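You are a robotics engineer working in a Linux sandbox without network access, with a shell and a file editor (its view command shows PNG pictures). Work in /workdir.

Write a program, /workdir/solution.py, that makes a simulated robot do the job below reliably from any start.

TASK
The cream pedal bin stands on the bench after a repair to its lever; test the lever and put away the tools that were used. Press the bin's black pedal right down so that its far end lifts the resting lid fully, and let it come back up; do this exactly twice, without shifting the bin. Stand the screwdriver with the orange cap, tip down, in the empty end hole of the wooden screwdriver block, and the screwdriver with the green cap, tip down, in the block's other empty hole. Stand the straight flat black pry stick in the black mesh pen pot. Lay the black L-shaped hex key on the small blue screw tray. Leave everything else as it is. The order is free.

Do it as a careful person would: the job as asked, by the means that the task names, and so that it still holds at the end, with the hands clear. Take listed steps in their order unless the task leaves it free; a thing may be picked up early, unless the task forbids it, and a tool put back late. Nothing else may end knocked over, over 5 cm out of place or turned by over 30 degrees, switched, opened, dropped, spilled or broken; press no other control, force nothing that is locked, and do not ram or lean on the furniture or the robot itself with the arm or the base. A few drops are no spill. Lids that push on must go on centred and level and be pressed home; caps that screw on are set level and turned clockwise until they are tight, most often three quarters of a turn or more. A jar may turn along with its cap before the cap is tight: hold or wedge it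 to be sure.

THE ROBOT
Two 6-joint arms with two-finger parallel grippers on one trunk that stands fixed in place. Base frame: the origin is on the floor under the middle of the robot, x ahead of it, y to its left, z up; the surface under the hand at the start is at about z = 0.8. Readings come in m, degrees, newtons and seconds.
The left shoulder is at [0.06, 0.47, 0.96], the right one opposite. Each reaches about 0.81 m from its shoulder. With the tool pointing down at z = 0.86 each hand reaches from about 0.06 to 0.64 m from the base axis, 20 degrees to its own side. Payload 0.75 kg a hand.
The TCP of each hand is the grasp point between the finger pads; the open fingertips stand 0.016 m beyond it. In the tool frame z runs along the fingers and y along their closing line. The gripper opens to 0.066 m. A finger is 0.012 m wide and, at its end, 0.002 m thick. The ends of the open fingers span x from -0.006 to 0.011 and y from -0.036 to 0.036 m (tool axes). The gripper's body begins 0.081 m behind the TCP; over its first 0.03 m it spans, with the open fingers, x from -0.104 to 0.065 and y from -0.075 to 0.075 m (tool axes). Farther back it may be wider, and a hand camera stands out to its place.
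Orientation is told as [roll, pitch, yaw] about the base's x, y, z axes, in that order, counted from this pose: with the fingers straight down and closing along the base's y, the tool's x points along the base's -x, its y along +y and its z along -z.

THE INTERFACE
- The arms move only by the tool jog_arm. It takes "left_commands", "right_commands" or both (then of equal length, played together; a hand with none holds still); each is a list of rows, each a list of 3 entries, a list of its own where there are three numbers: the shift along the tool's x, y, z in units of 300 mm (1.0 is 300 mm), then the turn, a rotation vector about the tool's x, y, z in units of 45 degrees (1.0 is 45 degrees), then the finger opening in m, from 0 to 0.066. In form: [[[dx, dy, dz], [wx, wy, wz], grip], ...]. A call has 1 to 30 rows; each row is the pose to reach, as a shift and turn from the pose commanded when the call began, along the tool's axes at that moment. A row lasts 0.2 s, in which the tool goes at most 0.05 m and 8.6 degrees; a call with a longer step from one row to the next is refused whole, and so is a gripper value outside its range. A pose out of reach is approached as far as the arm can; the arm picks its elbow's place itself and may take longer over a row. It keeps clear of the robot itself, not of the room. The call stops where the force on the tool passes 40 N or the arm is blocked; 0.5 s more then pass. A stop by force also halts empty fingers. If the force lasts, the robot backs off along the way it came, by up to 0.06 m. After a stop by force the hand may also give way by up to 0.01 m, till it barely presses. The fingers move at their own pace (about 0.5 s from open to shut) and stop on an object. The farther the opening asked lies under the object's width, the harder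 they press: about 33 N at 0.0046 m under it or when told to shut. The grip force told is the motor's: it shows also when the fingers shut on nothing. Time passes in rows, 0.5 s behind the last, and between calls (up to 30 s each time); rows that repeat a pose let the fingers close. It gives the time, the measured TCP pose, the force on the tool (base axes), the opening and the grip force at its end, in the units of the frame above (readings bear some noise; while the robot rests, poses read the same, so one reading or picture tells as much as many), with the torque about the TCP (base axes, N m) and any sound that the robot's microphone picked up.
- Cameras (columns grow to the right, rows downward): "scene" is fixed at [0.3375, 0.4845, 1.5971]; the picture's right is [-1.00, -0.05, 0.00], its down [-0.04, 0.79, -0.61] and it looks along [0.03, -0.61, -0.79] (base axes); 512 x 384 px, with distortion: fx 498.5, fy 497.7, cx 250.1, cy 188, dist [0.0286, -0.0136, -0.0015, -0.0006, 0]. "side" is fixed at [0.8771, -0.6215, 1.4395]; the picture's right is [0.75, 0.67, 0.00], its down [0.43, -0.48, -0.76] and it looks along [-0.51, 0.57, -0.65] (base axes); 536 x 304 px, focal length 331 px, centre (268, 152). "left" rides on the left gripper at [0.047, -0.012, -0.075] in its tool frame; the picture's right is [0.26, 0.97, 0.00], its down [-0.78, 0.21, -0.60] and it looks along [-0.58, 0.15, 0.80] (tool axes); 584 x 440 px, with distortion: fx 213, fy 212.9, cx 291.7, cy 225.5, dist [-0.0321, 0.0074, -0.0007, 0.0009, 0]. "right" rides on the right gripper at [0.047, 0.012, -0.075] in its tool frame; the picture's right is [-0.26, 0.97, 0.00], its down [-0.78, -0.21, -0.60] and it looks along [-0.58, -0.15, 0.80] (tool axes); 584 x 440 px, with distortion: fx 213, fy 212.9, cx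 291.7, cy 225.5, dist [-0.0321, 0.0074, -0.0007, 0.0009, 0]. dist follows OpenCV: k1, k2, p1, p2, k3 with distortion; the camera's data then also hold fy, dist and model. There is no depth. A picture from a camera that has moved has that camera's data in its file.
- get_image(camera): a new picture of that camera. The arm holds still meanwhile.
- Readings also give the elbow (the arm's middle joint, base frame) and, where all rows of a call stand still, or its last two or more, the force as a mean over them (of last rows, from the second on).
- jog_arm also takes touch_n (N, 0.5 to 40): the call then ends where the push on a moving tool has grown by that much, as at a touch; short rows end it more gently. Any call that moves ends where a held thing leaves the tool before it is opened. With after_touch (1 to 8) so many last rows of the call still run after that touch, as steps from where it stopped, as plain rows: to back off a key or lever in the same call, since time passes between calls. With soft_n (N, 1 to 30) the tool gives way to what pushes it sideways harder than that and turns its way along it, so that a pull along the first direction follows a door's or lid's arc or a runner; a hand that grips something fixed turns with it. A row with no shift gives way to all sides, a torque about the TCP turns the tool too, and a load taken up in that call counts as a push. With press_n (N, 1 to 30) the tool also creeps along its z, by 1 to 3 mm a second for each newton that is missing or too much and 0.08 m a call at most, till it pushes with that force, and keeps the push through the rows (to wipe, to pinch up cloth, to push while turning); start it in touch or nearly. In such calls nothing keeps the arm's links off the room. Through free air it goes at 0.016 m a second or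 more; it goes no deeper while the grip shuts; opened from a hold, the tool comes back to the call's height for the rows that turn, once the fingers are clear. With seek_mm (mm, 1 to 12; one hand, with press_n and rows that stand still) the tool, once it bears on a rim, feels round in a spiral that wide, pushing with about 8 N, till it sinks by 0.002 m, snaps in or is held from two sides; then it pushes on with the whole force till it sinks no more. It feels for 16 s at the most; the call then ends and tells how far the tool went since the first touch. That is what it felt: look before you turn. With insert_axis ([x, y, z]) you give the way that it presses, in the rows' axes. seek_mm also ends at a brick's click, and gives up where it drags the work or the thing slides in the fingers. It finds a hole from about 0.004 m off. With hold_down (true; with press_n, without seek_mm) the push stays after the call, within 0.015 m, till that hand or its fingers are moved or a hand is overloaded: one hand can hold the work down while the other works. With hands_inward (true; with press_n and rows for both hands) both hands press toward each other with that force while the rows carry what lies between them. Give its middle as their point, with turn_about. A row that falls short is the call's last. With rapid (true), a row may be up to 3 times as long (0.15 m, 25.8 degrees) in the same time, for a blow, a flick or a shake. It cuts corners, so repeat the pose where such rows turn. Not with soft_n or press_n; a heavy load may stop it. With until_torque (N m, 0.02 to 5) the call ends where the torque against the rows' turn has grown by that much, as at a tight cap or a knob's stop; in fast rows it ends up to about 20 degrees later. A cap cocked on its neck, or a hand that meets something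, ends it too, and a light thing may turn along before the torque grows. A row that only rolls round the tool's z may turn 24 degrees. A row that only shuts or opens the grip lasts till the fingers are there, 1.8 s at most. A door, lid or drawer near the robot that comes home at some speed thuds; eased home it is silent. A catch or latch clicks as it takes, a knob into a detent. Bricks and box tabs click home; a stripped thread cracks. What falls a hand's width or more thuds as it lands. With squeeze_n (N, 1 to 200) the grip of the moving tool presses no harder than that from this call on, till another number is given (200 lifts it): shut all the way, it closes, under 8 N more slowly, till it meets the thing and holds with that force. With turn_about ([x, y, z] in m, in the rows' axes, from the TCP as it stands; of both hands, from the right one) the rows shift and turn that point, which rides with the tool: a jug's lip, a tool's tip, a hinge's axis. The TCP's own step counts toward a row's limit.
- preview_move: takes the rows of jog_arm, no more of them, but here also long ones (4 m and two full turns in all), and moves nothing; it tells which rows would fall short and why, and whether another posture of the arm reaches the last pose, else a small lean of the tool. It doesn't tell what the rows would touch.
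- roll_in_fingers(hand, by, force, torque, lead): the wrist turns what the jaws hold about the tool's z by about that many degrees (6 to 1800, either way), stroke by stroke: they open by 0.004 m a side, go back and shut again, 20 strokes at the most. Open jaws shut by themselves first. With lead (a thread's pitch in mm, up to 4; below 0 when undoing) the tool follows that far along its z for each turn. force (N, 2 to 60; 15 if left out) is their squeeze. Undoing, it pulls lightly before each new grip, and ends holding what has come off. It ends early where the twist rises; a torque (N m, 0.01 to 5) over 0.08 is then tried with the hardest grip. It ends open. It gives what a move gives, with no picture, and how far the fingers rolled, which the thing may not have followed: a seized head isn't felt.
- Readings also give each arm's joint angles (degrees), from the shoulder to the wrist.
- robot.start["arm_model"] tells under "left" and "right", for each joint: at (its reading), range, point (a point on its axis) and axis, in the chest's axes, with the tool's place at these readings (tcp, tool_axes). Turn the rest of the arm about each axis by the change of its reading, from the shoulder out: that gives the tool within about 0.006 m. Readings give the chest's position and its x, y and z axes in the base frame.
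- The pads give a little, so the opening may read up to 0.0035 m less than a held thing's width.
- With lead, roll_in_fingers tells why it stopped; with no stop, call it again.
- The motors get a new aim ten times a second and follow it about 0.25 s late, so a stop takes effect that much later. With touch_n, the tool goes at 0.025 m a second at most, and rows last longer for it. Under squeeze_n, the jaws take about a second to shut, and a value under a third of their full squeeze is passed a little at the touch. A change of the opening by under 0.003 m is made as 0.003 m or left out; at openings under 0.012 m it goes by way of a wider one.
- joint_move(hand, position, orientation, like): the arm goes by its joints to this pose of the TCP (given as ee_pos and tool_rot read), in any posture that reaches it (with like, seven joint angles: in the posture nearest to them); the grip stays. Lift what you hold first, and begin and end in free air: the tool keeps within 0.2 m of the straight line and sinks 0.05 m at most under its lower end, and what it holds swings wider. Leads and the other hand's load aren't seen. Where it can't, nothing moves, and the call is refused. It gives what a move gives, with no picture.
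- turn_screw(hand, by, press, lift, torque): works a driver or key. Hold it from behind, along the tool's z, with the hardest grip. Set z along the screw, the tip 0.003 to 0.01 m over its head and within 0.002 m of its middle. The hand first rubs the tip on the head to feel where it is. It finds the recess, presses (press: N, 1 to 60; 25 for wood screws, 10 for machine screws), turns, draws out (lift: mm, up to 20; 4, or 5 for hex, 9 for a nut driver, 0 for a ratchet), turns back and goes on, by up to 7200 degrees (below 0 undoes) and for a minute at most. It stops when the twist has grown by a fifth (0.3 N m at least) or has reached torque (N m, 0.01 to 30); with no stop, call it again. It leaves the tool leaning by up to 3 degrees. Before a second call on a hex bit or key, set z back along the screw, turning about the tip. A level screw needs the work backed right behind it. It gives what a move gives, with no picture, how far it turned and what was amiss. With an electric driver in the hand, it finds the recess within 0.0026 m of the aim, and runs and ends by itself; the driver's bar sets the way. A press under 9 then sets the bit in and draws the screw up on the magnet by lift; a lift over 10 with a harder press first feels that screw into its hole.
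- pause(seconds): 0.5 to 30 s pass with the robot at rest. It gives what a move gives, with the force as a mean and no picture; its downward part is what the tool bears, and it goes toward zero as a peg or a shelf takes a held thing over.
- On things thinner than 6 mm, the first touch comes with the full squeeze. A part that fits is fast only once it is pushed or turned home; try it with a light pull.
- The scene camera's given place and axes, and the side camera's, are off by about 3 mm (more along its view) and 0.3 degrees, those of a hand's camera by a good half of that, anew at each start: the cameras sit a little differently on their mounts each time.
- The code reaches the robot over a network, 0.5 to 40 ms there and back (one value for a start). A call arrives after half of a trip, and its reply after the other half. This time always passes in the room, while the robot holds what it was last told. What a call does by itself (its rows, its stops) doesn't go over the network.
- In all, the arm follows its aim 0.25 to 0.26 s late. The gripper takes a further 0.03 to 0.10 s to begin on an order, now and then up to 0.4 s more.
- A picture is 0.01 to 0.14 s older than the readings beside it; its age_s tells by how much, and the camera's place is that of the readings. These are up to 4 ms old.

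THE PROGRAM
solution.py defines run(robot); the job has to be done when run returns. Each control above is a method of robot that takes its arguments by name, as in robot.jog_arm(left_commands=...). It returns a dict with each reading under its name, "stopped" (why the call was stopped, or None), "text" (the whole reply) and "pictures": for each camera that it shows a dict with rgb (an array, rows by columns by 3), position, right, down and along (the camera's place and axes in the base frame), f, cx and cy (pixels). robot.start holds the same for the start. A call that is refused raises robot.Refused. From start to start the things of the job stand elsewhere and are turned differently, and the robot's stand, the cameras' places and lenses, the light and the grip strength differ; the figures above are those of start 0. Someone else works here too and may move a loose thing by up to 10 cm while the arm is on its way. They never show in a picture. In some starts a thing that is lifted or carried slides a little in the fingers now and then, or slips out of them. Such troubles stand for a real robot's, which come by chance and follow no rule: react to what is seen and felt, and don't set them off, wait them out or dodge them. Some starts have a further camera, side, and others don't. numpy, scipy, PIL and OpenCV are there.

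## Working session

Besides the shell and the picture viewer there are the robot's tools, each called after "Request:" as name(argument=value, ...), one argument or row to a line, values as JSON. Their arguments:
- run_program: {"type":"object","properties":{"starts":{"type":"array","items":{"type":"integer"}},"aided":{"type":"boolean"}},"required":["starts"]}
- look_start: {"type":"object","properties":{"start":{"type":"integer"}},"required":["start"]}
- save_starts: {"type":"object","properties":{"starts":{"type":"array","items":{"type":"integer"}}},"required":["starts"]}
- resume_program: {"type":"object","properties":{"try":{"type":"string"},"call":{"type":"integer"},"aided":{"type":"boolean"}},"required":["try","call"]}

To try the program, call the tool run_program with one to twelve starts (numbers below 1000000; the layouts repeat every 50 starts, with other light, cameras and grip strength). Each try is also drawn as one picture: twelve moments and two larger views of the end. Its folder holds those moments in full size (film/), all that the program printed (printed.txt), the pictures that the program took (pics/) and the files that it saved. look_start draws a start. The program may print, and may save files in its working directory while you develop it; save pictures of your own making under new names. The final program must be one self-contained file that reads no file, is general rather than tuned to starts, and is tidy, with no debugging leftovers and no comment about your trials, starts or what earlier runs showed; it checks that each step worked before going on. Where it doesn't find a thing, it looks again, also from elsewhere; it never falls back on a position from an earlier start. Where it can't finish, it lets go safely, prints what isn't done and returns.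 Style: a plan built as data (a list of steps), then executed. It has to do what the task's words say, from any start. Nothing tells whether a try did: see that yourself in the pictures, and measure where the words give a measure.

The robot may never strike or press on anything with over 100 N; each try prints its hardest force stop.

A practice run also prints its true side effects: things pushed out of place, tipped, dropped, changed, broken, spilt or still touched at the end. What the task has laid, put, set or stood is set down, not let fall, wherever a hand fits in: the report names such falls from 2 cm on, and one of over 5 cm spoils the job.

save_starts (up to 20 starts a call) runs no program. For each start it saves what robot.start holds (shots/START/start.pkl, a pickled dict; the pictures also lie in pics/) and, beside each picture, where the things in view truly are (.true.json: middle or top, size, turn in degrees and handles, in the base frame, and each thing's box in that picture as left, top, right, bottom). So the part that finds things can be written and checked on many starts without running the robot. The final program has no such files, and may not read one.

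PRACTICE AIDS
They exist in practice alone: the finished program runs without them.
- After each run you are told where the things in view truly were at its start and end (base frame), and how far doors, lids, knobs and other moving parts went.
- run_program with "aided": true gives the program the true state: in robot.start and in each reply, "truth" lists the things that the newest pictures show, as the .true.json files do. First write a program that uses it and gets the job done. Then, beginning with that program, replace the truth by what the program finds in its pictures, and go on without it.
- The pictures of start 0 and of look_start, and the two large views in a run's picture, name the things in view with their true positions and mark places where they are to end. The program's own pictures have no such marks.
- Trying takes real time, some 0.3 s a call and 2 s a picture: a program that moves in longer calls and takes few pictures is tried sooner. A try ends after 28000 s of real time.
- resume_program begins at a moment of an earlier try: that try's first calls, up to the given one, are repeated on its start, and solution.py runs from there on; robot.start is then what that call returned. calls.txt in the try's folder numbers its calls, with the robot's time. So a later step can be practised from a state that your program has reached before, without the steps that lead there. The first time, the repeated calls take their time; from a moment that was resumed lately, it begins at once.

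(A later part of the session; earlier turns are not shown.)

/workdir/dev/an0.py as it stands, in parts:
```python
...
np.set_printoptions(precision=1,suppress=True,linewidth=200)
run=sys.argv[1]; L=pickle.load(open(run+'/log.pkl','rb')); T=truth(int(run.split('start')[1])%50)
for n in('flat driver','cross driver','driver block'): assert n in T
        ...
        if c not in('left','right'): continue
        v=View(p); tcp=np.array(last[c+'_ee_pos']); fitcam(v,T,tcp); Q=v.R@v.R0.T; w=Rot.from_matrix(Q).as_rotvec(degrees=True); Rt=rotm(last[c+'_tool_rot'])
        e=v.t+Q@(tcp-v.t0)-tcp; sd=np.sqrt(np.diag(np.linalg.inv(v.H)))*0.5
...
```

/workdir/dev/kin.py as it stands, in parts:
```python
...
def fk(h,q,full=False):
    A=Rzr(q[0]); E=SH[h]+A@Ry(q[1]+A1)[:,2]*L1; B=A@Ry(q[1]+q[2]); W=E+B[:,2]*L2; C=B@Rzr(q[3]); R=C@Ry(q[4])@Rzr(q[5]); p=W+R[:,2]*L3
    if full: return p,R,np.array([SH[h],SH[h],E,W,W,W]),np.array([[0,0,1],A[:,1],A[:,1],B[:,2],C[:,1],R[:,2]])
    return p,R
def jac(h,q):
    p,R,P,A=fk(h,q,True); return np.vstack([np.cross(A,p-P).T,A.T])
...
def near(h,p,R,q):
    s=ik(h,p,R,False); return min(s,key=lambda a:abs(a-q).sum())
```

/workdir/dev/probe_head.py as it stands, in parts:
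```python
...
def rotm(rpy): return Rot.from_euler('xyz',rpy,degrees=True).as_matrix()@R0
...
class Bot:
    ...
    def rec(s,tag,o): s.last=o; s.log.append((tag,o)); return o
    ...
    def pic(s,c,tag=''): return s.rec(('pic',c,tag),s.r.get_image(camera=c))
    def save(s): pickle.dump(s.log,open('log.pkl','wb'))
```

View /workdir/dev/s0.png

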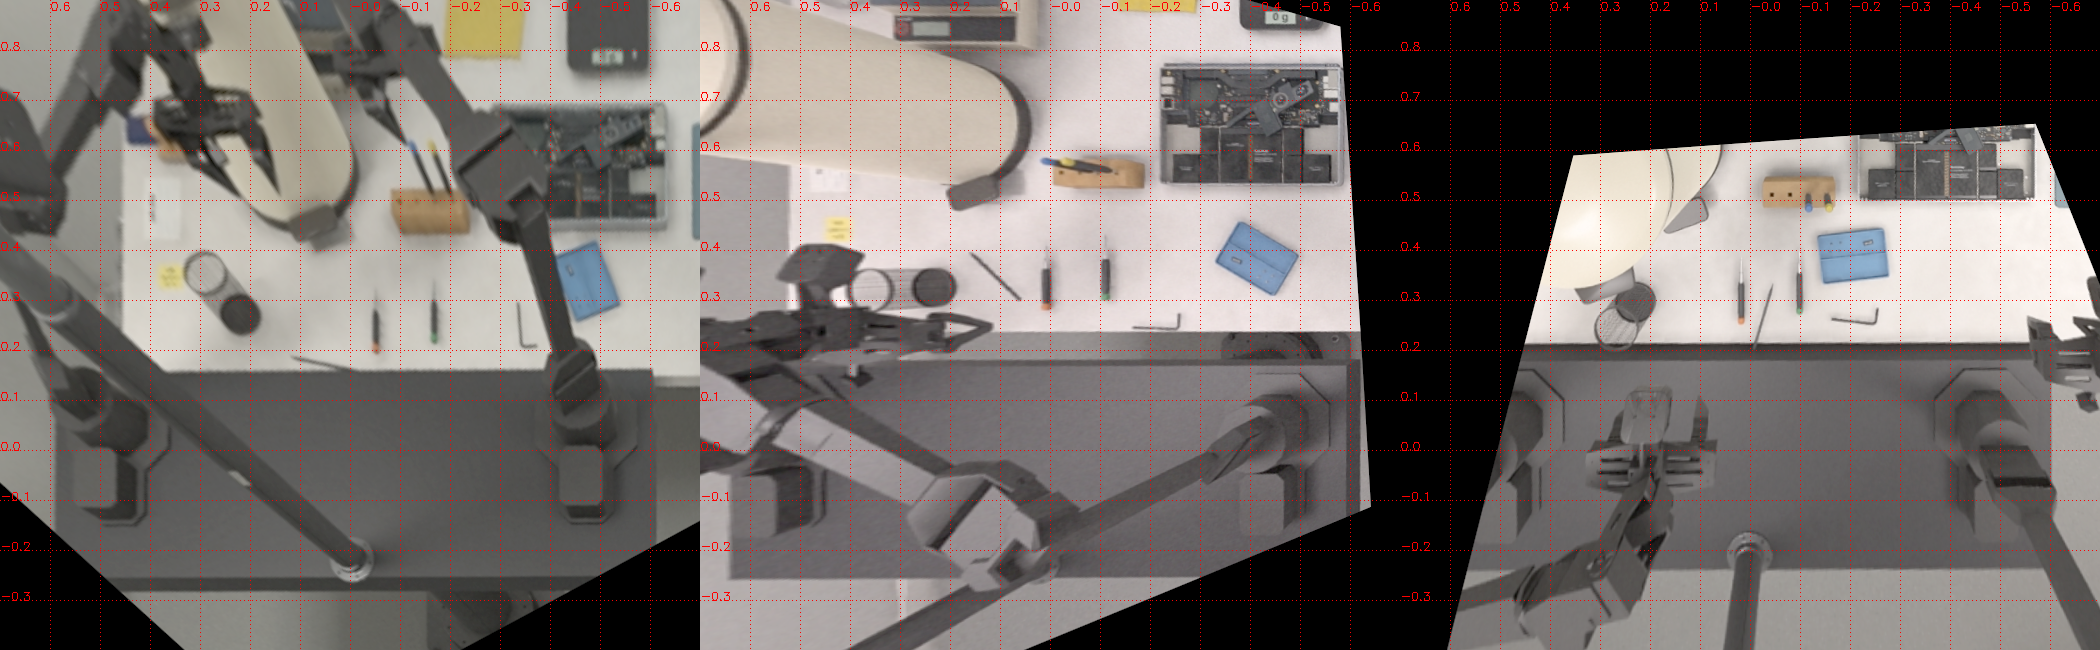

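```bash
cd /workdir; cat > dev/probe2.py <<'E'
import sys; sys.path.insert(0,'/workdir/dev')
from probe_head import *; from kin import *
class JB(Bot):
    def __init__(s,robot):
        Bot.__init__(s,robot); s.qc={h:near(h,*s.cmd[h],q6(h,s.last[h+'_joint angles'])) for h in s.cmd}
    def jgo(s,h,q,g=None,hold=2,tag='',speed=1.0,quiet=False,**kw):
        if g is not None: s.g[h]=g
        q0=s.qc[h]; n=1
        while True:
            P=[fk(h,q0+(q-q0)*k/n) for k in range(n+1)]
            if all(np.linalg.norm(a[0]-b[0])<0.04*speed and Rot.from_matrix(a[1].T@b[1]).magnitude()<np.radians(8*speed) for a,b in zip(P,P[1:])) and abs(q-q0).max()/n<np.radians(9*speed): break
            n+=1
        if n>18: s.jgo(h,(q+q0)/2,g,0,tag,speed,True,**kw); return s.jgo(h,q,g,hold,tag,speed,quiet,**kw)
        p0,Ra=s.cmd[h]; P=P[1:]+[P[-1]]*hold
        rows=[[(Ra.T@(p-p0)/0.3).tolist(),(Rot.from_matrix(Ra.T@R).as_rotvec(degrees=True)/45).tolist(),s.g[h]] for p,R in P]
        o=s.rec(('jgo',h,tag,q),s.r.jog_arm(**{h+'_commands':rows},**kw)); s.cmd[h]=P[-1]; s.qc[h]=q
        if not quiet or o['stopped']: print(tag,h,o['clock'],'lag',np.round(np.degrees(q6(h,o[h+'_joint angles'])-q),1),'F',o[h+'_ft_force'],o['stopped'])
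        return o
    def to(s,h,p,R,**kw):
        sol=[q for q in ik(h,np.array(p,float),R) if q[4]>0]
        if not sol: print('no ik',p); return
        return s.jgo(h,sol[0],**kw)
E
cat > solution.py <<'E'
import sys; sys.path.insert(0,'/workdir/dev')
from probe2 import *
def run(robot):
    b=JB(robot); rng=np.random.default_rng(1)
    try:
        b.to('left',[0.25,0.45,1.08],rotm([0,0,0]),quiet=True)
        for h,sg in(('right',-1),('left',1)):
            for p,r in[([0.36,sg*0.15,1.0],[0,0,0]),([0.30,sg*0.36,1.0],[0,0,0]),([0.52,sg*0.08-0.05,1.06],[0,-85,-sg*10 if h=='right' else -30])]:
                if h=='left' and p[0]>0.5: p=[0.48,0.0,1.06]
                b.to(h,p,rotm(r),quiet=True); q0=b.qc[h].copy(); dq=np.zeros(6); d=np.ones(6)
                for k in range(24):
                    d=np.where((rng.random(6)<0.2)|(dq*d>2.5),-d,d); dq=dq+d*rng.uniform(0.1,0.9,6)
                    b.jgo(h,q0+np.radians(dq),tag='small',quiet=True,hold=2)
            b.to(h,[0.25,sg*0.45,1.08],rotm([0,0,0]),quiet=True)
            n=0
            while n<22:
                p=np.array([rng.uniform(0.30,0.43),rng.uniform(-0.3,0.1) if h=='right' else rng.uniform(-0.12,0.05),rng.uniform(0.97,1.05)])
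                R=rotm([rng.uniform(-20,20),rng.uniform(-35,20),0]); R=Rzr(rng.uniform(-0.7,0.7))@R@Rzr(rng.uniform(-1,1)*(0.6 if n%2 else 3))
                s=[q for q in ik(h,p,R) if q[4]>0.3 and q[2]>0.6]
                if not s: continue
                n+=1; b.jgo(h,s[0],hold=3,quiet=True); b.pic(h)
            b.to(h,[0.25,sg*0.45,1.08],rotm([0,0,0]),quiet=True)
    finally: b.save()
E
```

```text
(no output)
```

Request:
run_program(
  starts=[0,100],
)

```text
start 0: the program ran to its end; ended at 382 s after 256 calls; force stops 0; side effects: none; picture: runs/005_start0/film.png
truly, at the start (base frame, m): star driver middle [0.402, -0.03, 0.807], turned -90.0 degrees; orange driver's hole top [0.61, -0.096, 0.805], turned -90.0 degrees; five point driver middle [0.422, -0.15, 0.807], turned -90.0 degrees; green driver's hole top [0.61, -0.132, 0.805], turned -90.0 degrees; nylon pry stick middle [0.359, 0.04, 0.802], turned 162.0 degrees; pen pot middle [0.329, 0.165, 0.849], turned -157.0 degrees; hex key middle [0.332, -0.23, 0.802], turned 136.0 degrees; screw tray middle [0.455, -0.382, 0.804], turned -163.0 degrees; pedal middle [0.569, 0.079, 0.839], turned to -0.0 degrees (shut 0.0, open 6.0); flat driver middle [0.611, -0.204, 0.872], turned -90.0 degrees; cross driver middle [0.611, -0.168, 0.872], turned -90.0 degrees; battery link middle [0.429, -0.415, 0.804], turned -155.0 degrees; driver block middle [0.61, -0.15, 0.821], turned -90.0 degrees; pedal bin lid middle [0.709, 0.129, 1.163], turned to -0.0 degrees (shut 0.0, open 94.0)
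truly, at the end (base frame, m): star driver middle [0.402, -0.03, 0.807], turned -90.0 degrees; orange driver's hole top [0.61, -0.096, 0.805], turned -90.0 degrees; five point driver middle [0.422, -0.15, 0.807], turned -90.0 degrees; green driver's hole top [0.61, -0.132, 0.805], turned -90.0 degrees; nylon pry stick middle [0.359, 0.04, 0.802], turned 162.0 degrees; pen pot middle [0.329, 0.165, 0.849], turned -157.0 degrees; hex key middle [0.332, -0.23, 0.802], turned 136.0 degrees; screw tray middle [0.455, -0.382, 0.804], turned -163.0 degrees; pedal middle [0.569, 0.079, 0.839], turned to -0.0 degrees (shut 0.0, open 6.0); battery link middle [0.429, -0.415, 0.804], turned -155.0 degrees
truly, parts that move: pedal turns from 0 (shut) to 6 (open) degrees: -0 at the start, -0 to -0 on the way, -0 at the end; pedal bin lid turns from 0 (shut) to 94 (open) degrees: -0 at the start, -0 to -0 on the way, -0 at the end; laptop lid turns from 0 (shut) to 125 (open) degrees: -0 at the start, -0 to -0 on the way, -0 at the end

start 100: the program ran to its end; ended at 380 s after 256 calls; force stops 0; side effects: none; picture: runs/005_start100/film.png
truly, at the start (base frame, m): star driver middle [0.402, -0.03, 0.807], turned -90.0 degrees; orange driver's hole top [0.61, -0.096, 0.805], turned -90.0 degrees; five point driver middle [0.422, -0.15, 0.807], turned -90.0 degrees; green driver's hole top [0.61, -0.132, 0.805], turned -90.0 degrees; nylon pry stick middle [0.359, 0.04, 0.802], turned 162.0 degrees; pen pot middle [0.329, 0.165, 0.849], turned -157.0 degrees; hex key middle [0.332, -0.23, 0.802], turned 136.0 degrees; screw tray middle [0.455, -0.382, 0.804], turned -163.0 degrees; pedal middle [0.569, 0.079, 0.839], turned to -0.0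 degrees (shut 0.0, open 6.0); flat driver middle [0.611, -0.204, 0.872], turned -90.0 degrees; cross driver middle [0.611, -0.168, 0.872], turned -90.0 degrees; driver block middle [0.61, -0.15, 0.821], turned -90.0 degrees; pedal bin lid middle [0.709, 0.129, 1.163], turned to -0.0 degrees (shut 0.0, open 94.0)
truly, at the end (base frame, m): star driver middle [0.402, -0.03, 0.807], turned -90.0 degrees; orange driver's hole top [0.61, -0.096, 0.805], turned -90.0 degrees; five point driver middle [0.422, -0.15, 0.807], turned -90.0 degrees; green driver's hole top [0.61, -0.132, 0.805], turned -90.0 degrees; nylon pry stick middle [0.359, 0.04, 0.802], turned 162.0 degrees; pen pot middle [0.397, 0.113, 0.849], turned -157.0 degrees; hex key middle [0.332, -0.23, 0.802], turned 136.0 degrees; screw tray middle [0.455, -0.382, 0.804], turned -163.0 degrees; pedal middle [0.569, 0.079, 0.839], turned to -0.0 degrees (shut 0.0, open 6.0); battery link middle [0.429, -0.415, 0.804], turned -155.0 degrees; fault note middle [0.5, 0.4, 0.8], turned -90.0 degrees
truly, parts that move: pedal turns from 0 (shut) to 6 (open) degrees: -0 at the start, -0 to -0 on the way, -0 at the end; pedal bin lid turns from 0 (shut) to 94 (open) degrees: -0 at the start, -0 to -0 on the way, -0 at the end; laptop lid turns from 0 (shut) to 125 (open) degrees: -0 at the start, -0 to -0 on the way, -0 at the end
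```

```bash
cd /workdir; cat runs/005_start0/printed.txt | head; cat > dev/an1.py <<'E'
import sys,pickle; sys.path.insert(0,'dev')
from kin import *; from probe_head import rotm
import cv2
np.set_printoptions(precision=2,suppress=True,linewidth=200)
def plot(series,W=300,H=220):
    im=np.full((H,W,3),255,np.uint8); ax=np.concatenate([s[0] for s in series]); ay=np.concatenate([s[1] for s in series]); x0,x1,y0,y1=ax.min(),ax.max(),ay.min(),ay.max()
    f=lambda x,y:(int(10+(x-x0)/(x1-x0+1e-9)*(W-20)),int(H-10-(y-y0)/(y1-y0+1e-9)*(H-30)))
    cv2.line(im,f(x0,0),f(x1,0),(200,200,200)); cv2.line(im,f(0,y0),f(0,y1),(200,200,200))
    for (x,y,line),c in zip(series,[(255,0,0),(0,150,0),(0,0,255),(200,0,200),(0,150,200),(0,0,0)]*3):
        P=[f(a,b) for a,b in zip(x,y)]
        for p in P: cv2.circle(im,p,2,c,-1)
        if line: cv2.polylines(im,[np.array(P)],False,c)
    cv2.putText(im,'x %.2f..%.2f y %.2f..%.2f'%(x0,x1,y0,y1),(5,12),0,0.4,(0,0,0)); return im
if __name__=='__main__':
    L=pickle.load(open(sys.argv[1]+'/log.pkl','rb')); rows=[]
    S=[(t,o) for t,o in L if t[0]=='jgo' and t[2]=='small']; G=[S[i:i+24] for i in range(0,len(S),24)]; A=[];B=[]
    for g in G:
        h=g[0][0][1]; qc=np.array([t[3] for t,o in g]); q=np.array([near(h,np.array(o[h+'_ee_pos']),rotm(o[h+'_tool_rot']),t[3]) for t,o in g])
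        tau=np.array([jac(h,a).T@np.r_[o[h+'_ft_force'],o[h+'_moment']] for a,(t,o) in zip(q,g)])
        A.append((np.degrees(qc-qc[0]),np.degrees(q-qc[0]),np.degrees(q-qc),tau)); print(h,np.degrees(qc[0]))
    r1=[plot([(a[0][:,j],a[1][:,j],1) for a in A[:3]]) for j in range(6)]; r2=[plot([(a[0][:,j],a[1][:,j],1) for a in A[3:]]) for j in range(6)]
    r3=[plot([(a[2][:,j],a[3][:,j],0) for a in A]) for j in range(6)]; r4=[plot([(np.diff(a[1][:,j]),a[2][1:,j],0) for a in A]) for j in range(6)]
    cv2.imwrite('dev/s0.png',np.vstack([np.hstack(r) for r in(r1,r2,r3,r4)]))
E
python3 dev/an1.py runs/005_start0
```

```text
right [47.61 16.52 79.51  0.12 84.57 47.38]
right [ 25.24 -15.79 118.74  -0.7   77.38  24.86]
right [  49.95   17.92  103.93 -115.78   45.42  130.08]
left [-47.19  15.62  80.78   0.62  84.   -46.36]
left [-25.3  -16.37 118.65  -0.38  77.72 -24.33]
left [ -55.97   24.37   92.72  125.95   33.66 -132.83]
```

View /workdir/dev/s0.png

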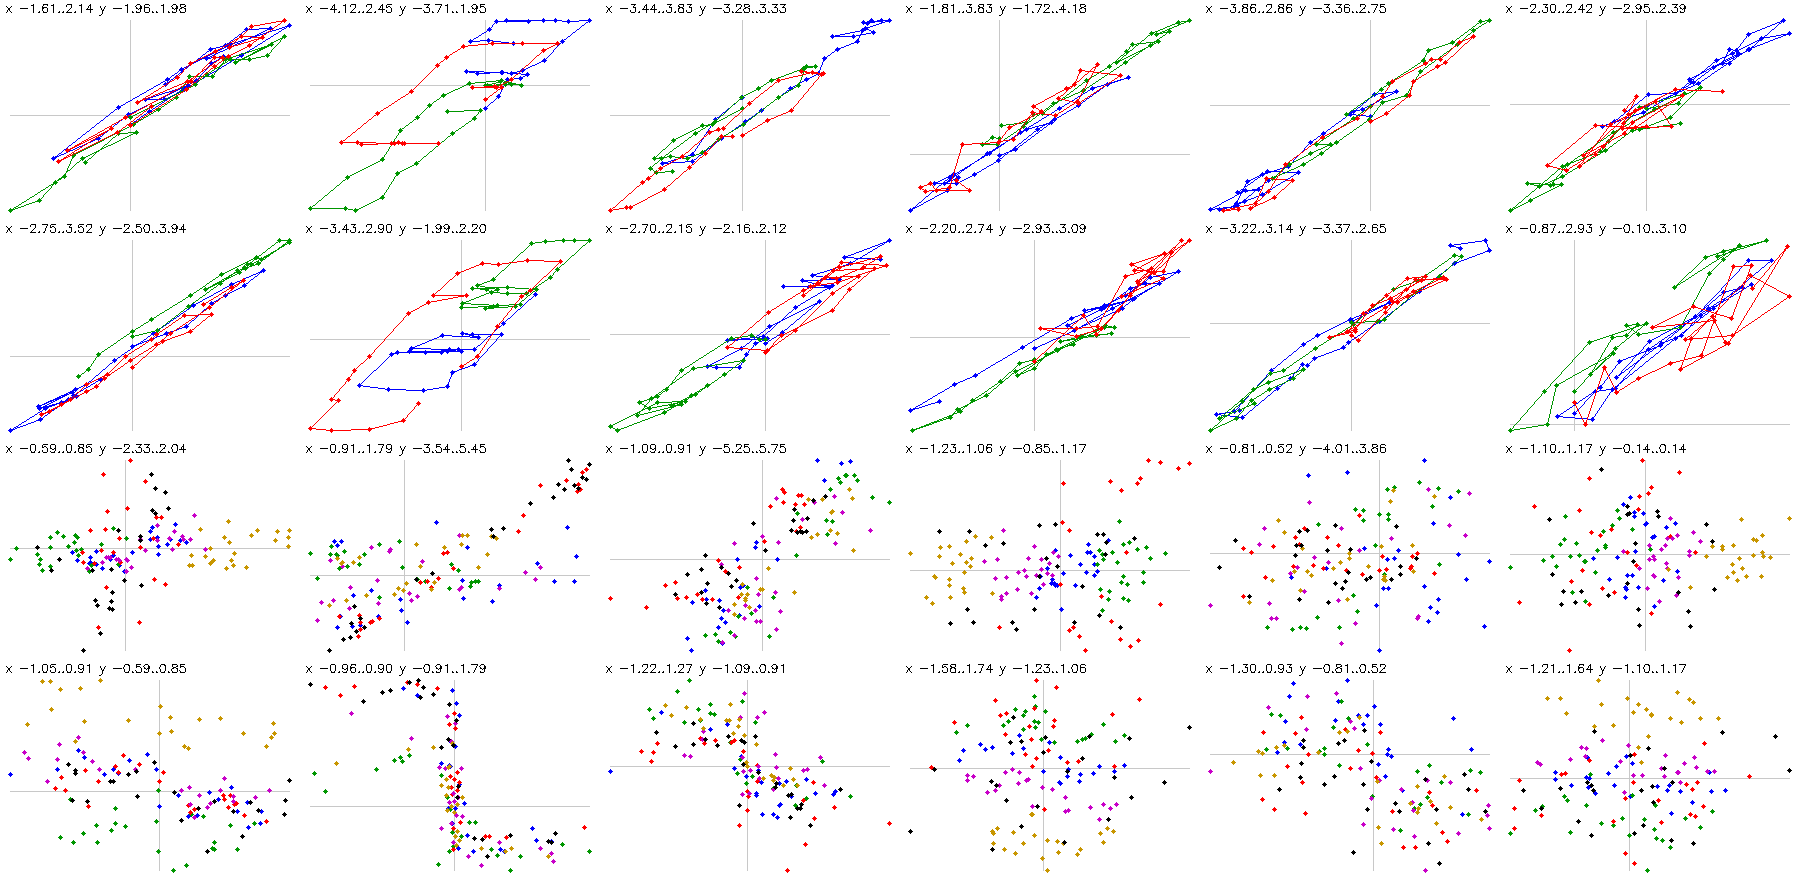

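```bash
cd /workdir; python3 - <<'E'
import sys,pickle; sys.path.insert(0,'dev')
from kin import *; from probe_head import rotm
np.set_printoptions(precision=2,suppress=True,linewidth=200,sign=' ')
L=pickle.load(open('runs/005_start0/log.pkl','rb'))
S=[(t,o) for t,o in L if t[0]=='jgo' and t[2]=='small']; G=[S[i:i+24] for i in range(0,len(S),24)]
for g in (G[0],G[2]):
    h=g[0][0][1]; q0=g[0][0][3]
    for t,o in g:
        p,R=fk(h,t[3]); pm,Rm=np.array(o[h+'_ee_pos']),rotm(o[h+'_tool_rot']); q=near(h,pm,Rm,t[3])
        print(np.degrees(t[3]-q0),'lag',np.degrees(q-t[3]),'e',(pm-p)*1000,Rot.from_matrix(Rm@R.T).as_rotvec(degrees=True),o[h+'_ft_force'],round(o['clock'],1))
    print()
E
python3 dev/an0.py runs/005_start0 | cut -c1-150
```

```text
[ 0.  0.  0.  0.  0.  0.] lag [-0.18 -0.67  0.63 -0.04 -0.34 -0.05] e [-0.12 -2.37  1.86] [ 0.25 -0.29 -0.12] [-11.7, -14.0, -6.4] 6.1
[ 0.26  0.31 -0.7   0.32 -0.49  0.88] lag [-0.18 -0.64  0.57 -0.17  0.21 -0.3 ] e [-0.87 -3.88  2.  ] [-0.21 -0.04  0.13] [-11.1, -13.1, -3.9] 7.2
[ 0.78  0.5  -1.3   1.05  0.1   1.72] lag [-0.15 -0.32 -0.05 -0.04  0.26 -0.15] e [ 0.35 -1.54  2.74] [ 0.06 -0.11  0.01] [-2.6, -3.3, 2.1] 8.4
[ 0.2   0.81 -2.07  0.54  0.61  2.42] lag [ 0.14 -0.6   0.39  0.23 -0.16 -0.42] e [-2.4   0.18  2.63] [ 0.43 -0.08  0.54] [-13.4, -13.4, -6.6] 9.5
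[ 0.45  0.98 -1.29 -0.25 -0.19  1.94] lag [-0.11 -0.64 -0.31  0.28  0.07 -0.09] e [ 0.26  0.44  6.61] [ 0.84 -0.38 -0.05] [2.9, 1.9, 6.9] 10.7
[ 0.73  0.36 -0.54 -1.12 -0.41  1.46] lag [-0.18  0.03 -0.27  0.22  0.21 -0.  ] e [ 0.73 -0.19  1.12] [ 0.16  0.15 -0.2 ] [6.5, 6.2, 6.8] 11.8
[ 1.49 -0.44  0.09 -0.83 -1.13  1.19] lag [-0.24  0.85 -0.29  0.13  0.23  0.05] e [ 1.7  -0.22 -5.03] [-0.51  0.61 -0.31] [11.1, 11.8, 5.1] 13.0
[ 2.14 -0.2   0.5  -0.93 -1.44  0.75] lag [-0.27  0.57 -0.32  0.31  0.24 -0.09] e [ 1.31 -0.06 -2.79] [-0.18  0.56 -0.22] [8.5, 9.8, 4.3] 14.1
[ 1.35  0.4   1.25 -1.3  -1.97  0.49] lag [ 0.13 -0.03 -0.3   0.39  0.02 -0.18] e [-1.02  2.44  1.74] [ 0.49  0.09  0.26] [5.4, 7.8, 5.4] 15.3
[ 0.69  0.61  1.65 -0.87 -2.6   0.03] lag [ 0.26 -0.24 -0.41 -0.04  0.37  0.26] e [-1.16  1.46  4.01] [ 0.19 -0.22  0.  ] [0.7, 2.6, 5.6] 16.4
[ 0.5   0.87  1.98 -0.52 -2.95 -0.53] lag [ 0.23 -0.42 -0.5  -0.1   0.52  0.07] e [-0.99  1.07  5.84] [ 0.23 -0.34  0.18] [2.2, 3.3, 6.7] 17.6
[-0.15  1.37  2.14 -0.02 -3.22 -0.74] lag [ 0.31 -0.61 -0.14 -0.16  0.09  0.14] e [-1.33  1.3   5.44] [ 0.38 -0.57  0.2 ] [0.6, 1.0, 5.3] 18.7
[-1.02  1.79  2.48  0.75 -3.02 -0.05] lag [ 0.13 -0.49 -0.18  0.03 -0.07 -0.15] e [-0.19  1.43  4.65] [ 0.56 -0.48  0.28] [-2.2, -1.8, 1.2] 19.9
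[-0.42  2.45  2.99  1.1  -2.61  0.8 ] lag [-0.06 -0.5  -0.4  -0.02 -0.25 -0.17] e [ 2.15  1.57  5.74] [ 0.84 -0.79  0.11] [2.1, 1.6, 5.3] 21.0
[-0.02  1.94  3.11  1.59 -1.73  1.13] lag [ 0.04 -0.03 -0.16 -0.07 -0.42 -0.09] e [ 1.45  1.61  0.95] [ 0.41 -0.46  0.12] [2.0, 2.0, 1.7] 22.2
[ 0.88  1.63  2.33  2.18 -2.47  1.73] lag [-0.15  0.31  0.44  0.01  0.34 -0.17] e [-1.21 -2.98 -4.51] [-0.79  0.74  0.03] [-6.3, -8.9, -5.5] 23.3
[ 1.08  1.36  2.88  2.59 -3.21  2.32] lag [-0.    0.57 -0.11 -0.19  0.41  0.07] e [-0.03 -1.06 -3.74] [-0.77  0.43 -0.02] [6.1, 5.0, 1.8] 24.5
[ 1.24  0.49  3.41  1.87 -2.68  1.73] lag [-0.03  1.45 -0.51  0.17 -0.    0.24] e [ 1.46  2.22 -8.44] [-0.61  0.74 -0.3 ] [12.8, 14.0, 0.6] 25.6
[ 1.02  0.99  3.19  1.2  -3.01  1.52] lag [ 0.17  0.92 -0.17  0.25  0.28  0.01] e [-1.63  1.4  -6.06] [-0.61  0.86  0.12] [7.5, 9.1, 2.3] 26.8
[ 1.88  0.26  3.83  0.42 -3.86  1.4 ] lag [-0.08  1.64 -0.54  0.28  0.5   0.17] e [ 0.38  1.03 -9.73] [-1.04  1.25 -0.29] [11.5, 12.9, 1.9] 27.9
[ 1.55  0.08  3.14 -0.2  -3.27  1.28] lag [ 0.22  1.57  0.11  0.22  0.04 -0.12] e [ -1.95   1.46 -12.55] [-1.16  1.29  0.3 ] [3.0, 4.2, -5.9] 29.1
[ 1.28 -0.35  3.61 -1.01 -3.62  1.39] lag [ 0.17  1.66 -0.28  0.28  0.27 -0.22] e [ -1.17   2.09 -11.23] [-1.07  1.3   0.34] [8.6, 10.7, -1.0] 30.2
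[ 1.07  0.06  3.24 -1.81 -3.19  1.56] lag [ 0.29  1.29 -0.02  0.09 -0.02 -0.1 ] e [-1.49  2.05 -9.7 ] [-0.88  0.89  0.37] [7.9, 9.4, -0.3] 31.4
[ 0.47  0.65  3.36 -1.06 -2.46  0.73] lag [ 0.17  0.61 -0.04 -0.06  0.04 -0.02] e [-0.66  0.9  -4.36] [-0.49  0.36  0.2 ] [-0.5, -0.8, -4.0] 32.5

[ 0.  0.  0.  0.  0.  0.] lag [-0.21 -0.42 -0.7   0.42 -0.51 -0.62] e [ 1.9   0.12  7.18] [ 0.47 -0.23  0.03] [0.8, -1.0, 4.4] 67.8
[ 0.76  0.37  0.65  0.27  0.38 -0.41] lag [-0.22 -0.44 -0.83  0.21 -0.65 -0.25] e [ 2.15  1.15  8.32] [ 0.84 -0.3   0.19] [3.1, 1.3, 6.1] 68.9
[ 1.14  0.2   1.27  0.67  0.93  0.42] lag [-0.12 -0.24 -1.09  0.64 -0.61 -1.02] e [ 2.34  2.11  7.38] [ 0.36 -0.2   0.12] [3.3, 1.6, 4.5] 70.1
[ 1.32 -0.32  2.06  1.12  1.03  0.15] lag [-0.1   0.26 -0.61  0.11 -0.27 -0.05] e [ 1.91  1.57  0.91] [ 0.27  0.02  0.05] [6.1, 5.1, 2.5] 71.2
[ 1.59  0.26  1.53  1.57  1.6  -0.6 ] lag [-0.14 -0.32  0.01  0.08 -0.36  0.05] e [ 0.28 -0.62  2.02] [ 0.33  0.1   0.09] [-5.4, -9.2, 3.0] 72.4
[ 2.07  0.6   2.1   1.97  1.79 -1.12] lag [-0.09 -0.42 -0.62  0.82 -0.4  -0.6 ] e [ 1.26  0.21  5.84] [ 0.66  0.05 -0.16] [0.1, -2.6, 4.6] 73.5
[ 1.62  1.35  1.81  1.19  2.46 -0.86] lag [ 0.21 -0.3  -0.32  0.54 -0.25 -0.53] e [-0.97  1.91  3.46] [ 0.24  0.05  0.15] [-3.4, -5.1, 3.6] 74.7
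[ 1.33  1.68  0.94  1.58  2.13 -0.19] lag [ 0.08 -0.43  0.27  0.02 -0.1   0.02] e [-1.42 -0.31  2.05] [ 0.16 -0.02  0.13] [-8.8, -10.0, 1.6] 75.8
[ 1.77  0.87  0.17  2.43  1.67  0.5 ] lag [-0.16  0.38  0.24  0.02 -0.2  -0.07] e [ 0.62 -1.   -5.76] [-0.55  0.51 -0.01] [-3.0, -2.4, -2.6] 77.0
[ 1.49  0.16 -0.49  1.63  1.46  1.29] lag [ 0.15  1.1   0.05  0.96  0.01 -0.9 ] e [  0.01   0.72 -12.9 ] [-1.27  1.21 -0.27] [-4.2, -4.9, -4.5] 78.1
[ 1.14 -0.52 -0.62  1.51  1.32  0.49] lag [ 0.19  1.67  0.15  0.66  0.03 -0.06] e [  0.21   1.96 -18.39] [-1.12  1.55 -0.18] [-3.1, 0.0, -7.7] 79.3
[ 0.8  -0.93 -0.85  1.35  0.52 -0.3 ] lag [ 0.27  1.76  0.27  0.72  0.26  0.05] e [ -0.2    1.85 -19.83] [-1.14  1.61 -0.31] [-1.2, 0.2, -9.4] 80.4
[ 0.64 -1.14 -1.55  0.68  0.28 -1.06] lag [ 0.15  1.72  0.14  0.82 -0.   -0.37] e [  0.8    1.89 -19.39] [-1.35  1.67 -0.23] [-2.6, -0.7, -9.4] 81.6
[ 0.11 -1.74 -2.12  0.84 -0.32 -0.36] lag [ 0.16  1.56  0.3   0.5  -0.08 -0.44] e [  0.39   2.36 -18.56] [-1.58  1.5   0.02] [-1.1, 1.5, -8.2] 82.7
[ 0.77 -2.54 -2.44  0.21 -1.16 -0.23] lag [-0.06  1.7   0.24  0.63  0.15 -0.27] e [  2.37   0.41 -19.27] [-1.4   1.52 -0.45] [-0.8, -0.3, -7.6] 83.9
[ 1.23 -3.38 -2.59 -0.02 -2.04  0.6 ] lag [-0.03  1.68  0.25  0.41  0.15 -0.35] e [  2.25   1.17 -18.77] [-1.6   1.33 -0.31] [-1.4, -1.4, -8.3] 85.0
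[ 1.13 -3.02 -3.44 -0.75 -2.45 -0.18] lag [ 0.08  1.32  0.16  1.06 -0.32 -0.45] e [  1.12   2.02 -16.81] [-1.02  1.74 -0.11] [-3.0, -1.5, -8.5] 86.2
[ 0.82 -2.14 -3.02 -1.02 -2.89 -0.86] lag [-0.11  0.42 -0.16  0.   -0.41  0.28] e [ 1.23  1.25 -3.79] [ 0.03  0.47  0.2 ] [1.2, 5.6, -1.1] 87.3
[-0.06 -2.91 -2.91 -1.5  -2.32 -1.67] lag [ 0.03  1.15 -0.27  0.34 -0.65 -0.03] e [  1.55   4.01 -11.37] [-0.57  1.18  0.4 ] [7.2, 9.6, -2.1] 88.5
[-0.83 -2.22 -2.04 -1.6  -1.87 -1.34] lag [ 0.11  0.48 -0.55  0.58 -0.54 -0.51] e [ 0.7   3.32 -2.9 ] [-0.16  0.57  0.3 ] [6.6, 7.9, 1.8] 89.6
[-0.25 -1.95 -1.38 -1.4  -2.51 -0.72] lag [-0.03  0.23 -0.43  0.5   0.16 -0.46] e [ 1.44 -0.12  0.37] [ 0.    0.01 -0.35] [6.5, 5.8, 2.1] 90.8
[-0.95 -1.11 -0.95 -1.27 -2.75 -0.39] lag [ 0.01 -0.62 -0.36  0.16 -0.38 -0.14] e [-0.39  0.8   7.61] [ 0.67 -0.33  0.25] [1.2, 3.5, 3.8] 91.9
[-0.17 -1.9  -0.55 -0.6  -3.54 -0.17] lag [-0.18  0.16 -0.17 -0.49  0.18  0.41] e [ 1.68 -0.55  0.99] [ 0.14 -0.36 -0.12] [5.3, 5.7, 1.8] 93.1
[ 0.28 -2.04 -0.25 -0.88 -3.17 -0.37] lag [-0.09  0.33 -0.47  0.07 -0.16  0.21] e [ 1.7   1.11 -0.27] [ 0.34  0.11 -0.02] [5.8, 5.7, 2.0] 94.2

r [ 30.3 -18.4 108.5] [-0.  0.  0.] w [-1.9  0.6 -0.2] wt [1.9 0.6 0.2] e [-2.6 -7.   0.9] n 129 rms 0.21 sd 0.17 1.5
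l [ 27.7   8.8 108.4] [1. 0. 0.] w [ 1.6 -3.4  2.2] wt [-1.6 -3.3 -2.2] e [-0.2 -6.1  1.2] n 57 rms 0.15 sd 0.26 1.8
r [36.1 -2.8 99.9] [-11. -18. 143.] w [ 3.1 -3.4 -1. ] wt [ 4.6  0.8 -0.5] e [-16.2 -19.6 -15.7] n 29 rms 0.15 sd 0.91 4.4
r [ 40.2 -20.3  98.7] [  4.  21. -14.] w [-1.1  1.5  0.9] wt [ 1.6  1.2 -0.2] e [ 1.3 -5.2  2.3] n 89 rms 0.23 sd 0.14 0.8
r [38.1 -2.8 98.8] [ -6.   1. 145.] w [-2.8  1.9 -0.3] wt [-3.4  0.1  0.2] e [ 6.6 -6.1  2.1] n 40 rms 0.23 sd 0.78 3.6
r [ 39.8  -4.1 100.1] [  4. -16.  36.] w [-2.9  1.6 -0.6] wt [1.5 3.  0.5] e [ 3.3 -3.8 -1.2] n 72 rms 0.21 sd 0.24 1.4
r [ 32.2 -29.3 101.8] [12. 17. 42.] w [-2.   1.9  0.3] wt [0.2 2.7 0.3] e [ 0.9 -3.1  8.5] n 96 rms 0.19 sd 0.13 1.0
r [ 42.5  -9.4 104.4] [  6. -29. -14.] w [-2.7 -0.7 -1.1] wt [ 2.6 -1.3 -0.4] e [-6.6 -3.8 -3. ] n 105 rms 0.22 sd 0.24 1.5
r [ 41.5 -16.5  99.8] [ -6.  15. 175.] w [-1.6  0.6 -0.5] wt [-1.7 -0.5  0.1] e [-3.8 -7.8  1.1] n 54 rms 0.22 sd 0.21 1.2
r [ 38.6 -17.8 102.2] [ -5.  10. -26.] w [-2.5  1.3 -0. ] wt [2.8 0.1 0.5] e [ 0.4 -2.3  4.1] n 71 rms 0.22 sd 0.18 1.1
r [ 41.2 -11.7 100.6] [  6. -23. -21.] w [-2.9 -0.8 -0.9] wt [ 2.6 -1.7 -0.3] e [-5.7 -3.9 -3.4] n 93 rms 0.21 sd 0.25 1.4
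r [ 34.6  -9.2 102.6] [14.  7.  1.] w [-2.3  1.1  0.4] wt [2.4 1.2 0.1] e [ 0.3 -4.9  2.4] n 118 rms 0.22 sd 0.14 0.8
r [ 38.2  -9.1 101.8] [-21.  -3.  67.] w [-2.2 -0.2 -0.9] wt [1.1 2.1 0.1] e [-6.6 -6.4  2. ] n 89 rms 0.21 sd 0.22 1.5
r [ 39.9 -27.9 104. ] [-13.  -4.  50.] w [-2.   3.  -0.9] wt [-1.   3.6  0.1] e [ 4.8 -2.1  8.5] n 88 rms 0.20 sd 0.34 1.8
r [ 34.  -17.2 102.1] [-7.  8. 94.] w [-2.1  1.  -0.9] wt [-1.2  2.1  0.5] e [-0.1 -6.2  3.2] n 100 rms 0.22 sd 0.16 1.2
r [ 36.1  -7.1 100.2] [  6. -30. -29.] w [-1.7  0.1 -1.1] wt [ 1.8 -0.7  0.1] e [-0.5 -7.8  3. ] n 100 rms 0.19 sd 0.22 1.6
r [ 35.9 -11.3 102.7] [ -9.  -7. -60.] w [-2.8 -0.9  0. ] wt [ 0.7 -2.9  0.4] e [-8.7 -4.4 -1.4] n 70 rms 0.23 sd 0.39 2.5
r [ 42.2 -20.3  99.4] [ -4. -32.  -1.] w [-2.5 -1.2 -1. ] wt [ 2.7 -1.2 -0.4] e [-5.5 -6.1 -3.9] n 76 rms 0.22 sd 0.27 1.2
r [ 42.9  -6.1 100.4] [ 36.  11. -94.] w [-2.3  1.  -1.4] wt [ 0.6 -2.8 -0.2] e [ 4.2 -5.1  1.9] n 96 rms 0.20 sd 0.19 1.2
r [ 32.3 -15.2 103.3] [-16. -15.  61.] w [-1.4  0.7 -0.5] wt [ 0.2  1.6 -0. ] e [  3.5 -10.9  -0.7] n 77 rms 0.23 sd 0.16 1.1
r [ 41.  -17.4  98.9] [  9.  -1. -49.] w [-3.4 -0.3 -0.1] wt [ 1.9 -2.7 -0.4] e [-4.  -0.6 -6.3] n 59 rms 0.17 sd 0.39 1.8
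r [ 36.1  -7.8 100.1] [ 21. -10.  20.] w [-1.5  1.1  0.8] wt [ 0.8  1.8 -0.3] e [-0.7 -7.2 -0.6] n 67 rms 0.22 sd 0.16 0.8
r [ 41.7 -15.6 100.5] [ -8.  -8. -74.] w [-2.6  0.8 -0.3] wt [ 1.5 -2.2  0.4] e [-2.2 -1.6  4.1] n 75 rms 0.21 sd 0.25 1.6
r [ 32.9  -7.4 102.4] [ 4. -3.  6.] w [-2.5  0.8 -0.1] wt [2.4 1.1 0.1] e [ 0.4 -5.7  3. ] n 126 rms 0.20 sd 0.12 0.7
l [40.4 -0.2 98.9] [ -2. -22. -62.] w [ 0.5 -2.   1.8] wt [-2.5 -0.5 -0.9] e [-1.9 -2.4 -2.5] n 83 rms 0.21 sd 0.18 1.2
l [ 31.4  -0.8 101.9] [-7. 21. 58.] w [ 0.8 -1.7  1.2] wt [ 1.4 -1.7 -0.6] e [ 1.2  1.8 -4.2] n 70 rms 0.18 sd 0.29 1.7
l [ 42.5   1.8 102.6] [-16. -20.  35.] w [ 0.8 -1.7  2. ] wt [-0.4 -2.3 -1.4] e [-3.5 -5.2 14.7] n 60 rms 0.24 sd 0.56 3.5
l [ 32.8  -4.  104.6] [ -2. -35.   6.] w [-1.1 -2.   1.8] wt [ 0.  -1.9 -2.2] e [-6.2 -5.  14.9] n 94 rms 0.25 sd 0.25 2.0
l [41.4  2.6 96.4] [  8. -11. -44.] w [ 0.2 -2.4  1.2] wt [-2.  -1.5 -1. ] e [ 1.7 -2.8  0.4] n 69 rms 0.18 sd 0.14 0.7
l [ 32.3   3.9 100.8] [-8. 11. 32.] w [ 0.7 -1.8  1.3] wt [ 0.6 -2.  -0.9] e [ 3.4  2.2 -3.8] n 55 rms 0.17 sd 0.36 1.9
l [32.6 -2.4 99.1] [  8. -20. -24.] w [ 0.3 -2.6  1.5] wt [-1.8 -2.1 -1.3] e [-2.5 -6.5  5.4] n 111 rms 0.18 sd 0.11 0.8
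l [33.7 -0.5 99.5] [ 10. -29. -70.] w [-0.5 -1.5  0.7] wt [-1.4 -1.  -0.2] e [-0.  -3.5 -0. ] n 92 rms 0.21 sd 0.14 1.0
l [ 37.    4.2 103.1] [ -4.  14. 173.] w [ 0.9 -3.6  1.6] wt [ 1.7  3.4 -1.4] e [-7.6 -5.   4.6] n 88 rms 0.18 sd 0.18 1.5
l [ 30.3  -4.2 102.1] [  2. -28. -20.] w [ 0.1 -2.4  1.4] wt [-1.5 -2.2 -0.9] e [-3.7 -7.6  5.9] n 127 rms 0.18 sd 0.12 0.8
l [35.4 -0.9 99.2] [  20.    1. -174.] w [ 0.5 -1.5  1.3] wt [ 0.3  1.9 -0.7] e [-0.5 -0.5 -2.2] n 89 rms 0.15 sd 0.28 1.3
l [39.7 -4.5 97.8] [-23. -11.  28.] w [-0.2 -1.7  0.9] wt [ 0.8 -1.7 -0.5] e [ 0.2 -1.4  1.9] n 69 rms 0.22 sd 0.24 1.1
l [30.5  0.4 97.1] [  -1.   21. -154.] w [-0.5 -2.8  1.1] wt [-1.1  2.3 -1.7] e [ 0.4 -4.5  2.3] n 75 rms 0.17 sd 0.12 0.7
l [ 34.3  -2.5 101.8] [-14.   1.  -2.] w [ 0.8 -2.4  2. ] wt [-0.8 -2.8 -1.4] e [ 0.6 -1.  -2.1] n 103 rms 0.16 sd 0.11 0.7
l [ 34.7  -6.3 100.7] [-19.  10.  69.] w [ 0.  -2.6  1.5] wt [ 2.6 -1.2 -0.7] e [-2.3 -0.9  0. ] n 91 rms 0.18 sd 0.14 0.8
l [35.7 -3.7 99.2] [-20. -23. -12.] w [-0.3 -1.3  0.6] wt [-0.2 -1.4 -0. ] e [ 1.5 -1.6  0.6] n 116 rms 0.18 sd 0.10 0.6
l [ 39.5  -0.8 100.5] [-20. -19.   4.] w [-0.  -1.3  1.2] wt [-0.3 -1.6 -0.7] e [ 0.8 -1.6  2.6] n 76 rms 0.21 sd 0.16 1.3
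l [30.4 -0.9 99.5] [ 11. -30. -26.] w [-0.2 -2.4  0.9] wt [-1.2 -2.2 -0.7] e [-4.  -8.   7.2] n 108 rms 0.18 sd 0.12 0.9
l [32.  -2.9 99. ] [-14.  23.  76.] w [ 0.9 -2.2  1.3] wt [ 2.3 -1.5 -0. ] e [-7.1 -2.1  0.7] n 93 rms 0.24 sd 0.19 1.1
l [37.9 -1.4 97.7] [ -6. -24. -35.] w [ 1.1 -2.3  1.6] wt [-2.7 -1.3 -0.3] e [-7.9 -4.7  4.9] n 107 rms 0.21 sd 0.12 1.0
l [ 30.7   0.2 102.2] [  -9.  -16. -122.] w [ 1.2 -2.3  1.9] wt [-1.8  2.  -1.8] e [-0.6 -2.2 -4.8] n 62 rms 0.22 sd 0.16 0.8
l [ 35.1   1.8 102.9] [ -7. -24. -50.] w [ 0.3 -1.7  1.3] wt [-1.9 -0.9 -0.5] e [ 0.8 -1.2 -1.6] n 98 rms 0.21 sd 0.14 0.8
```

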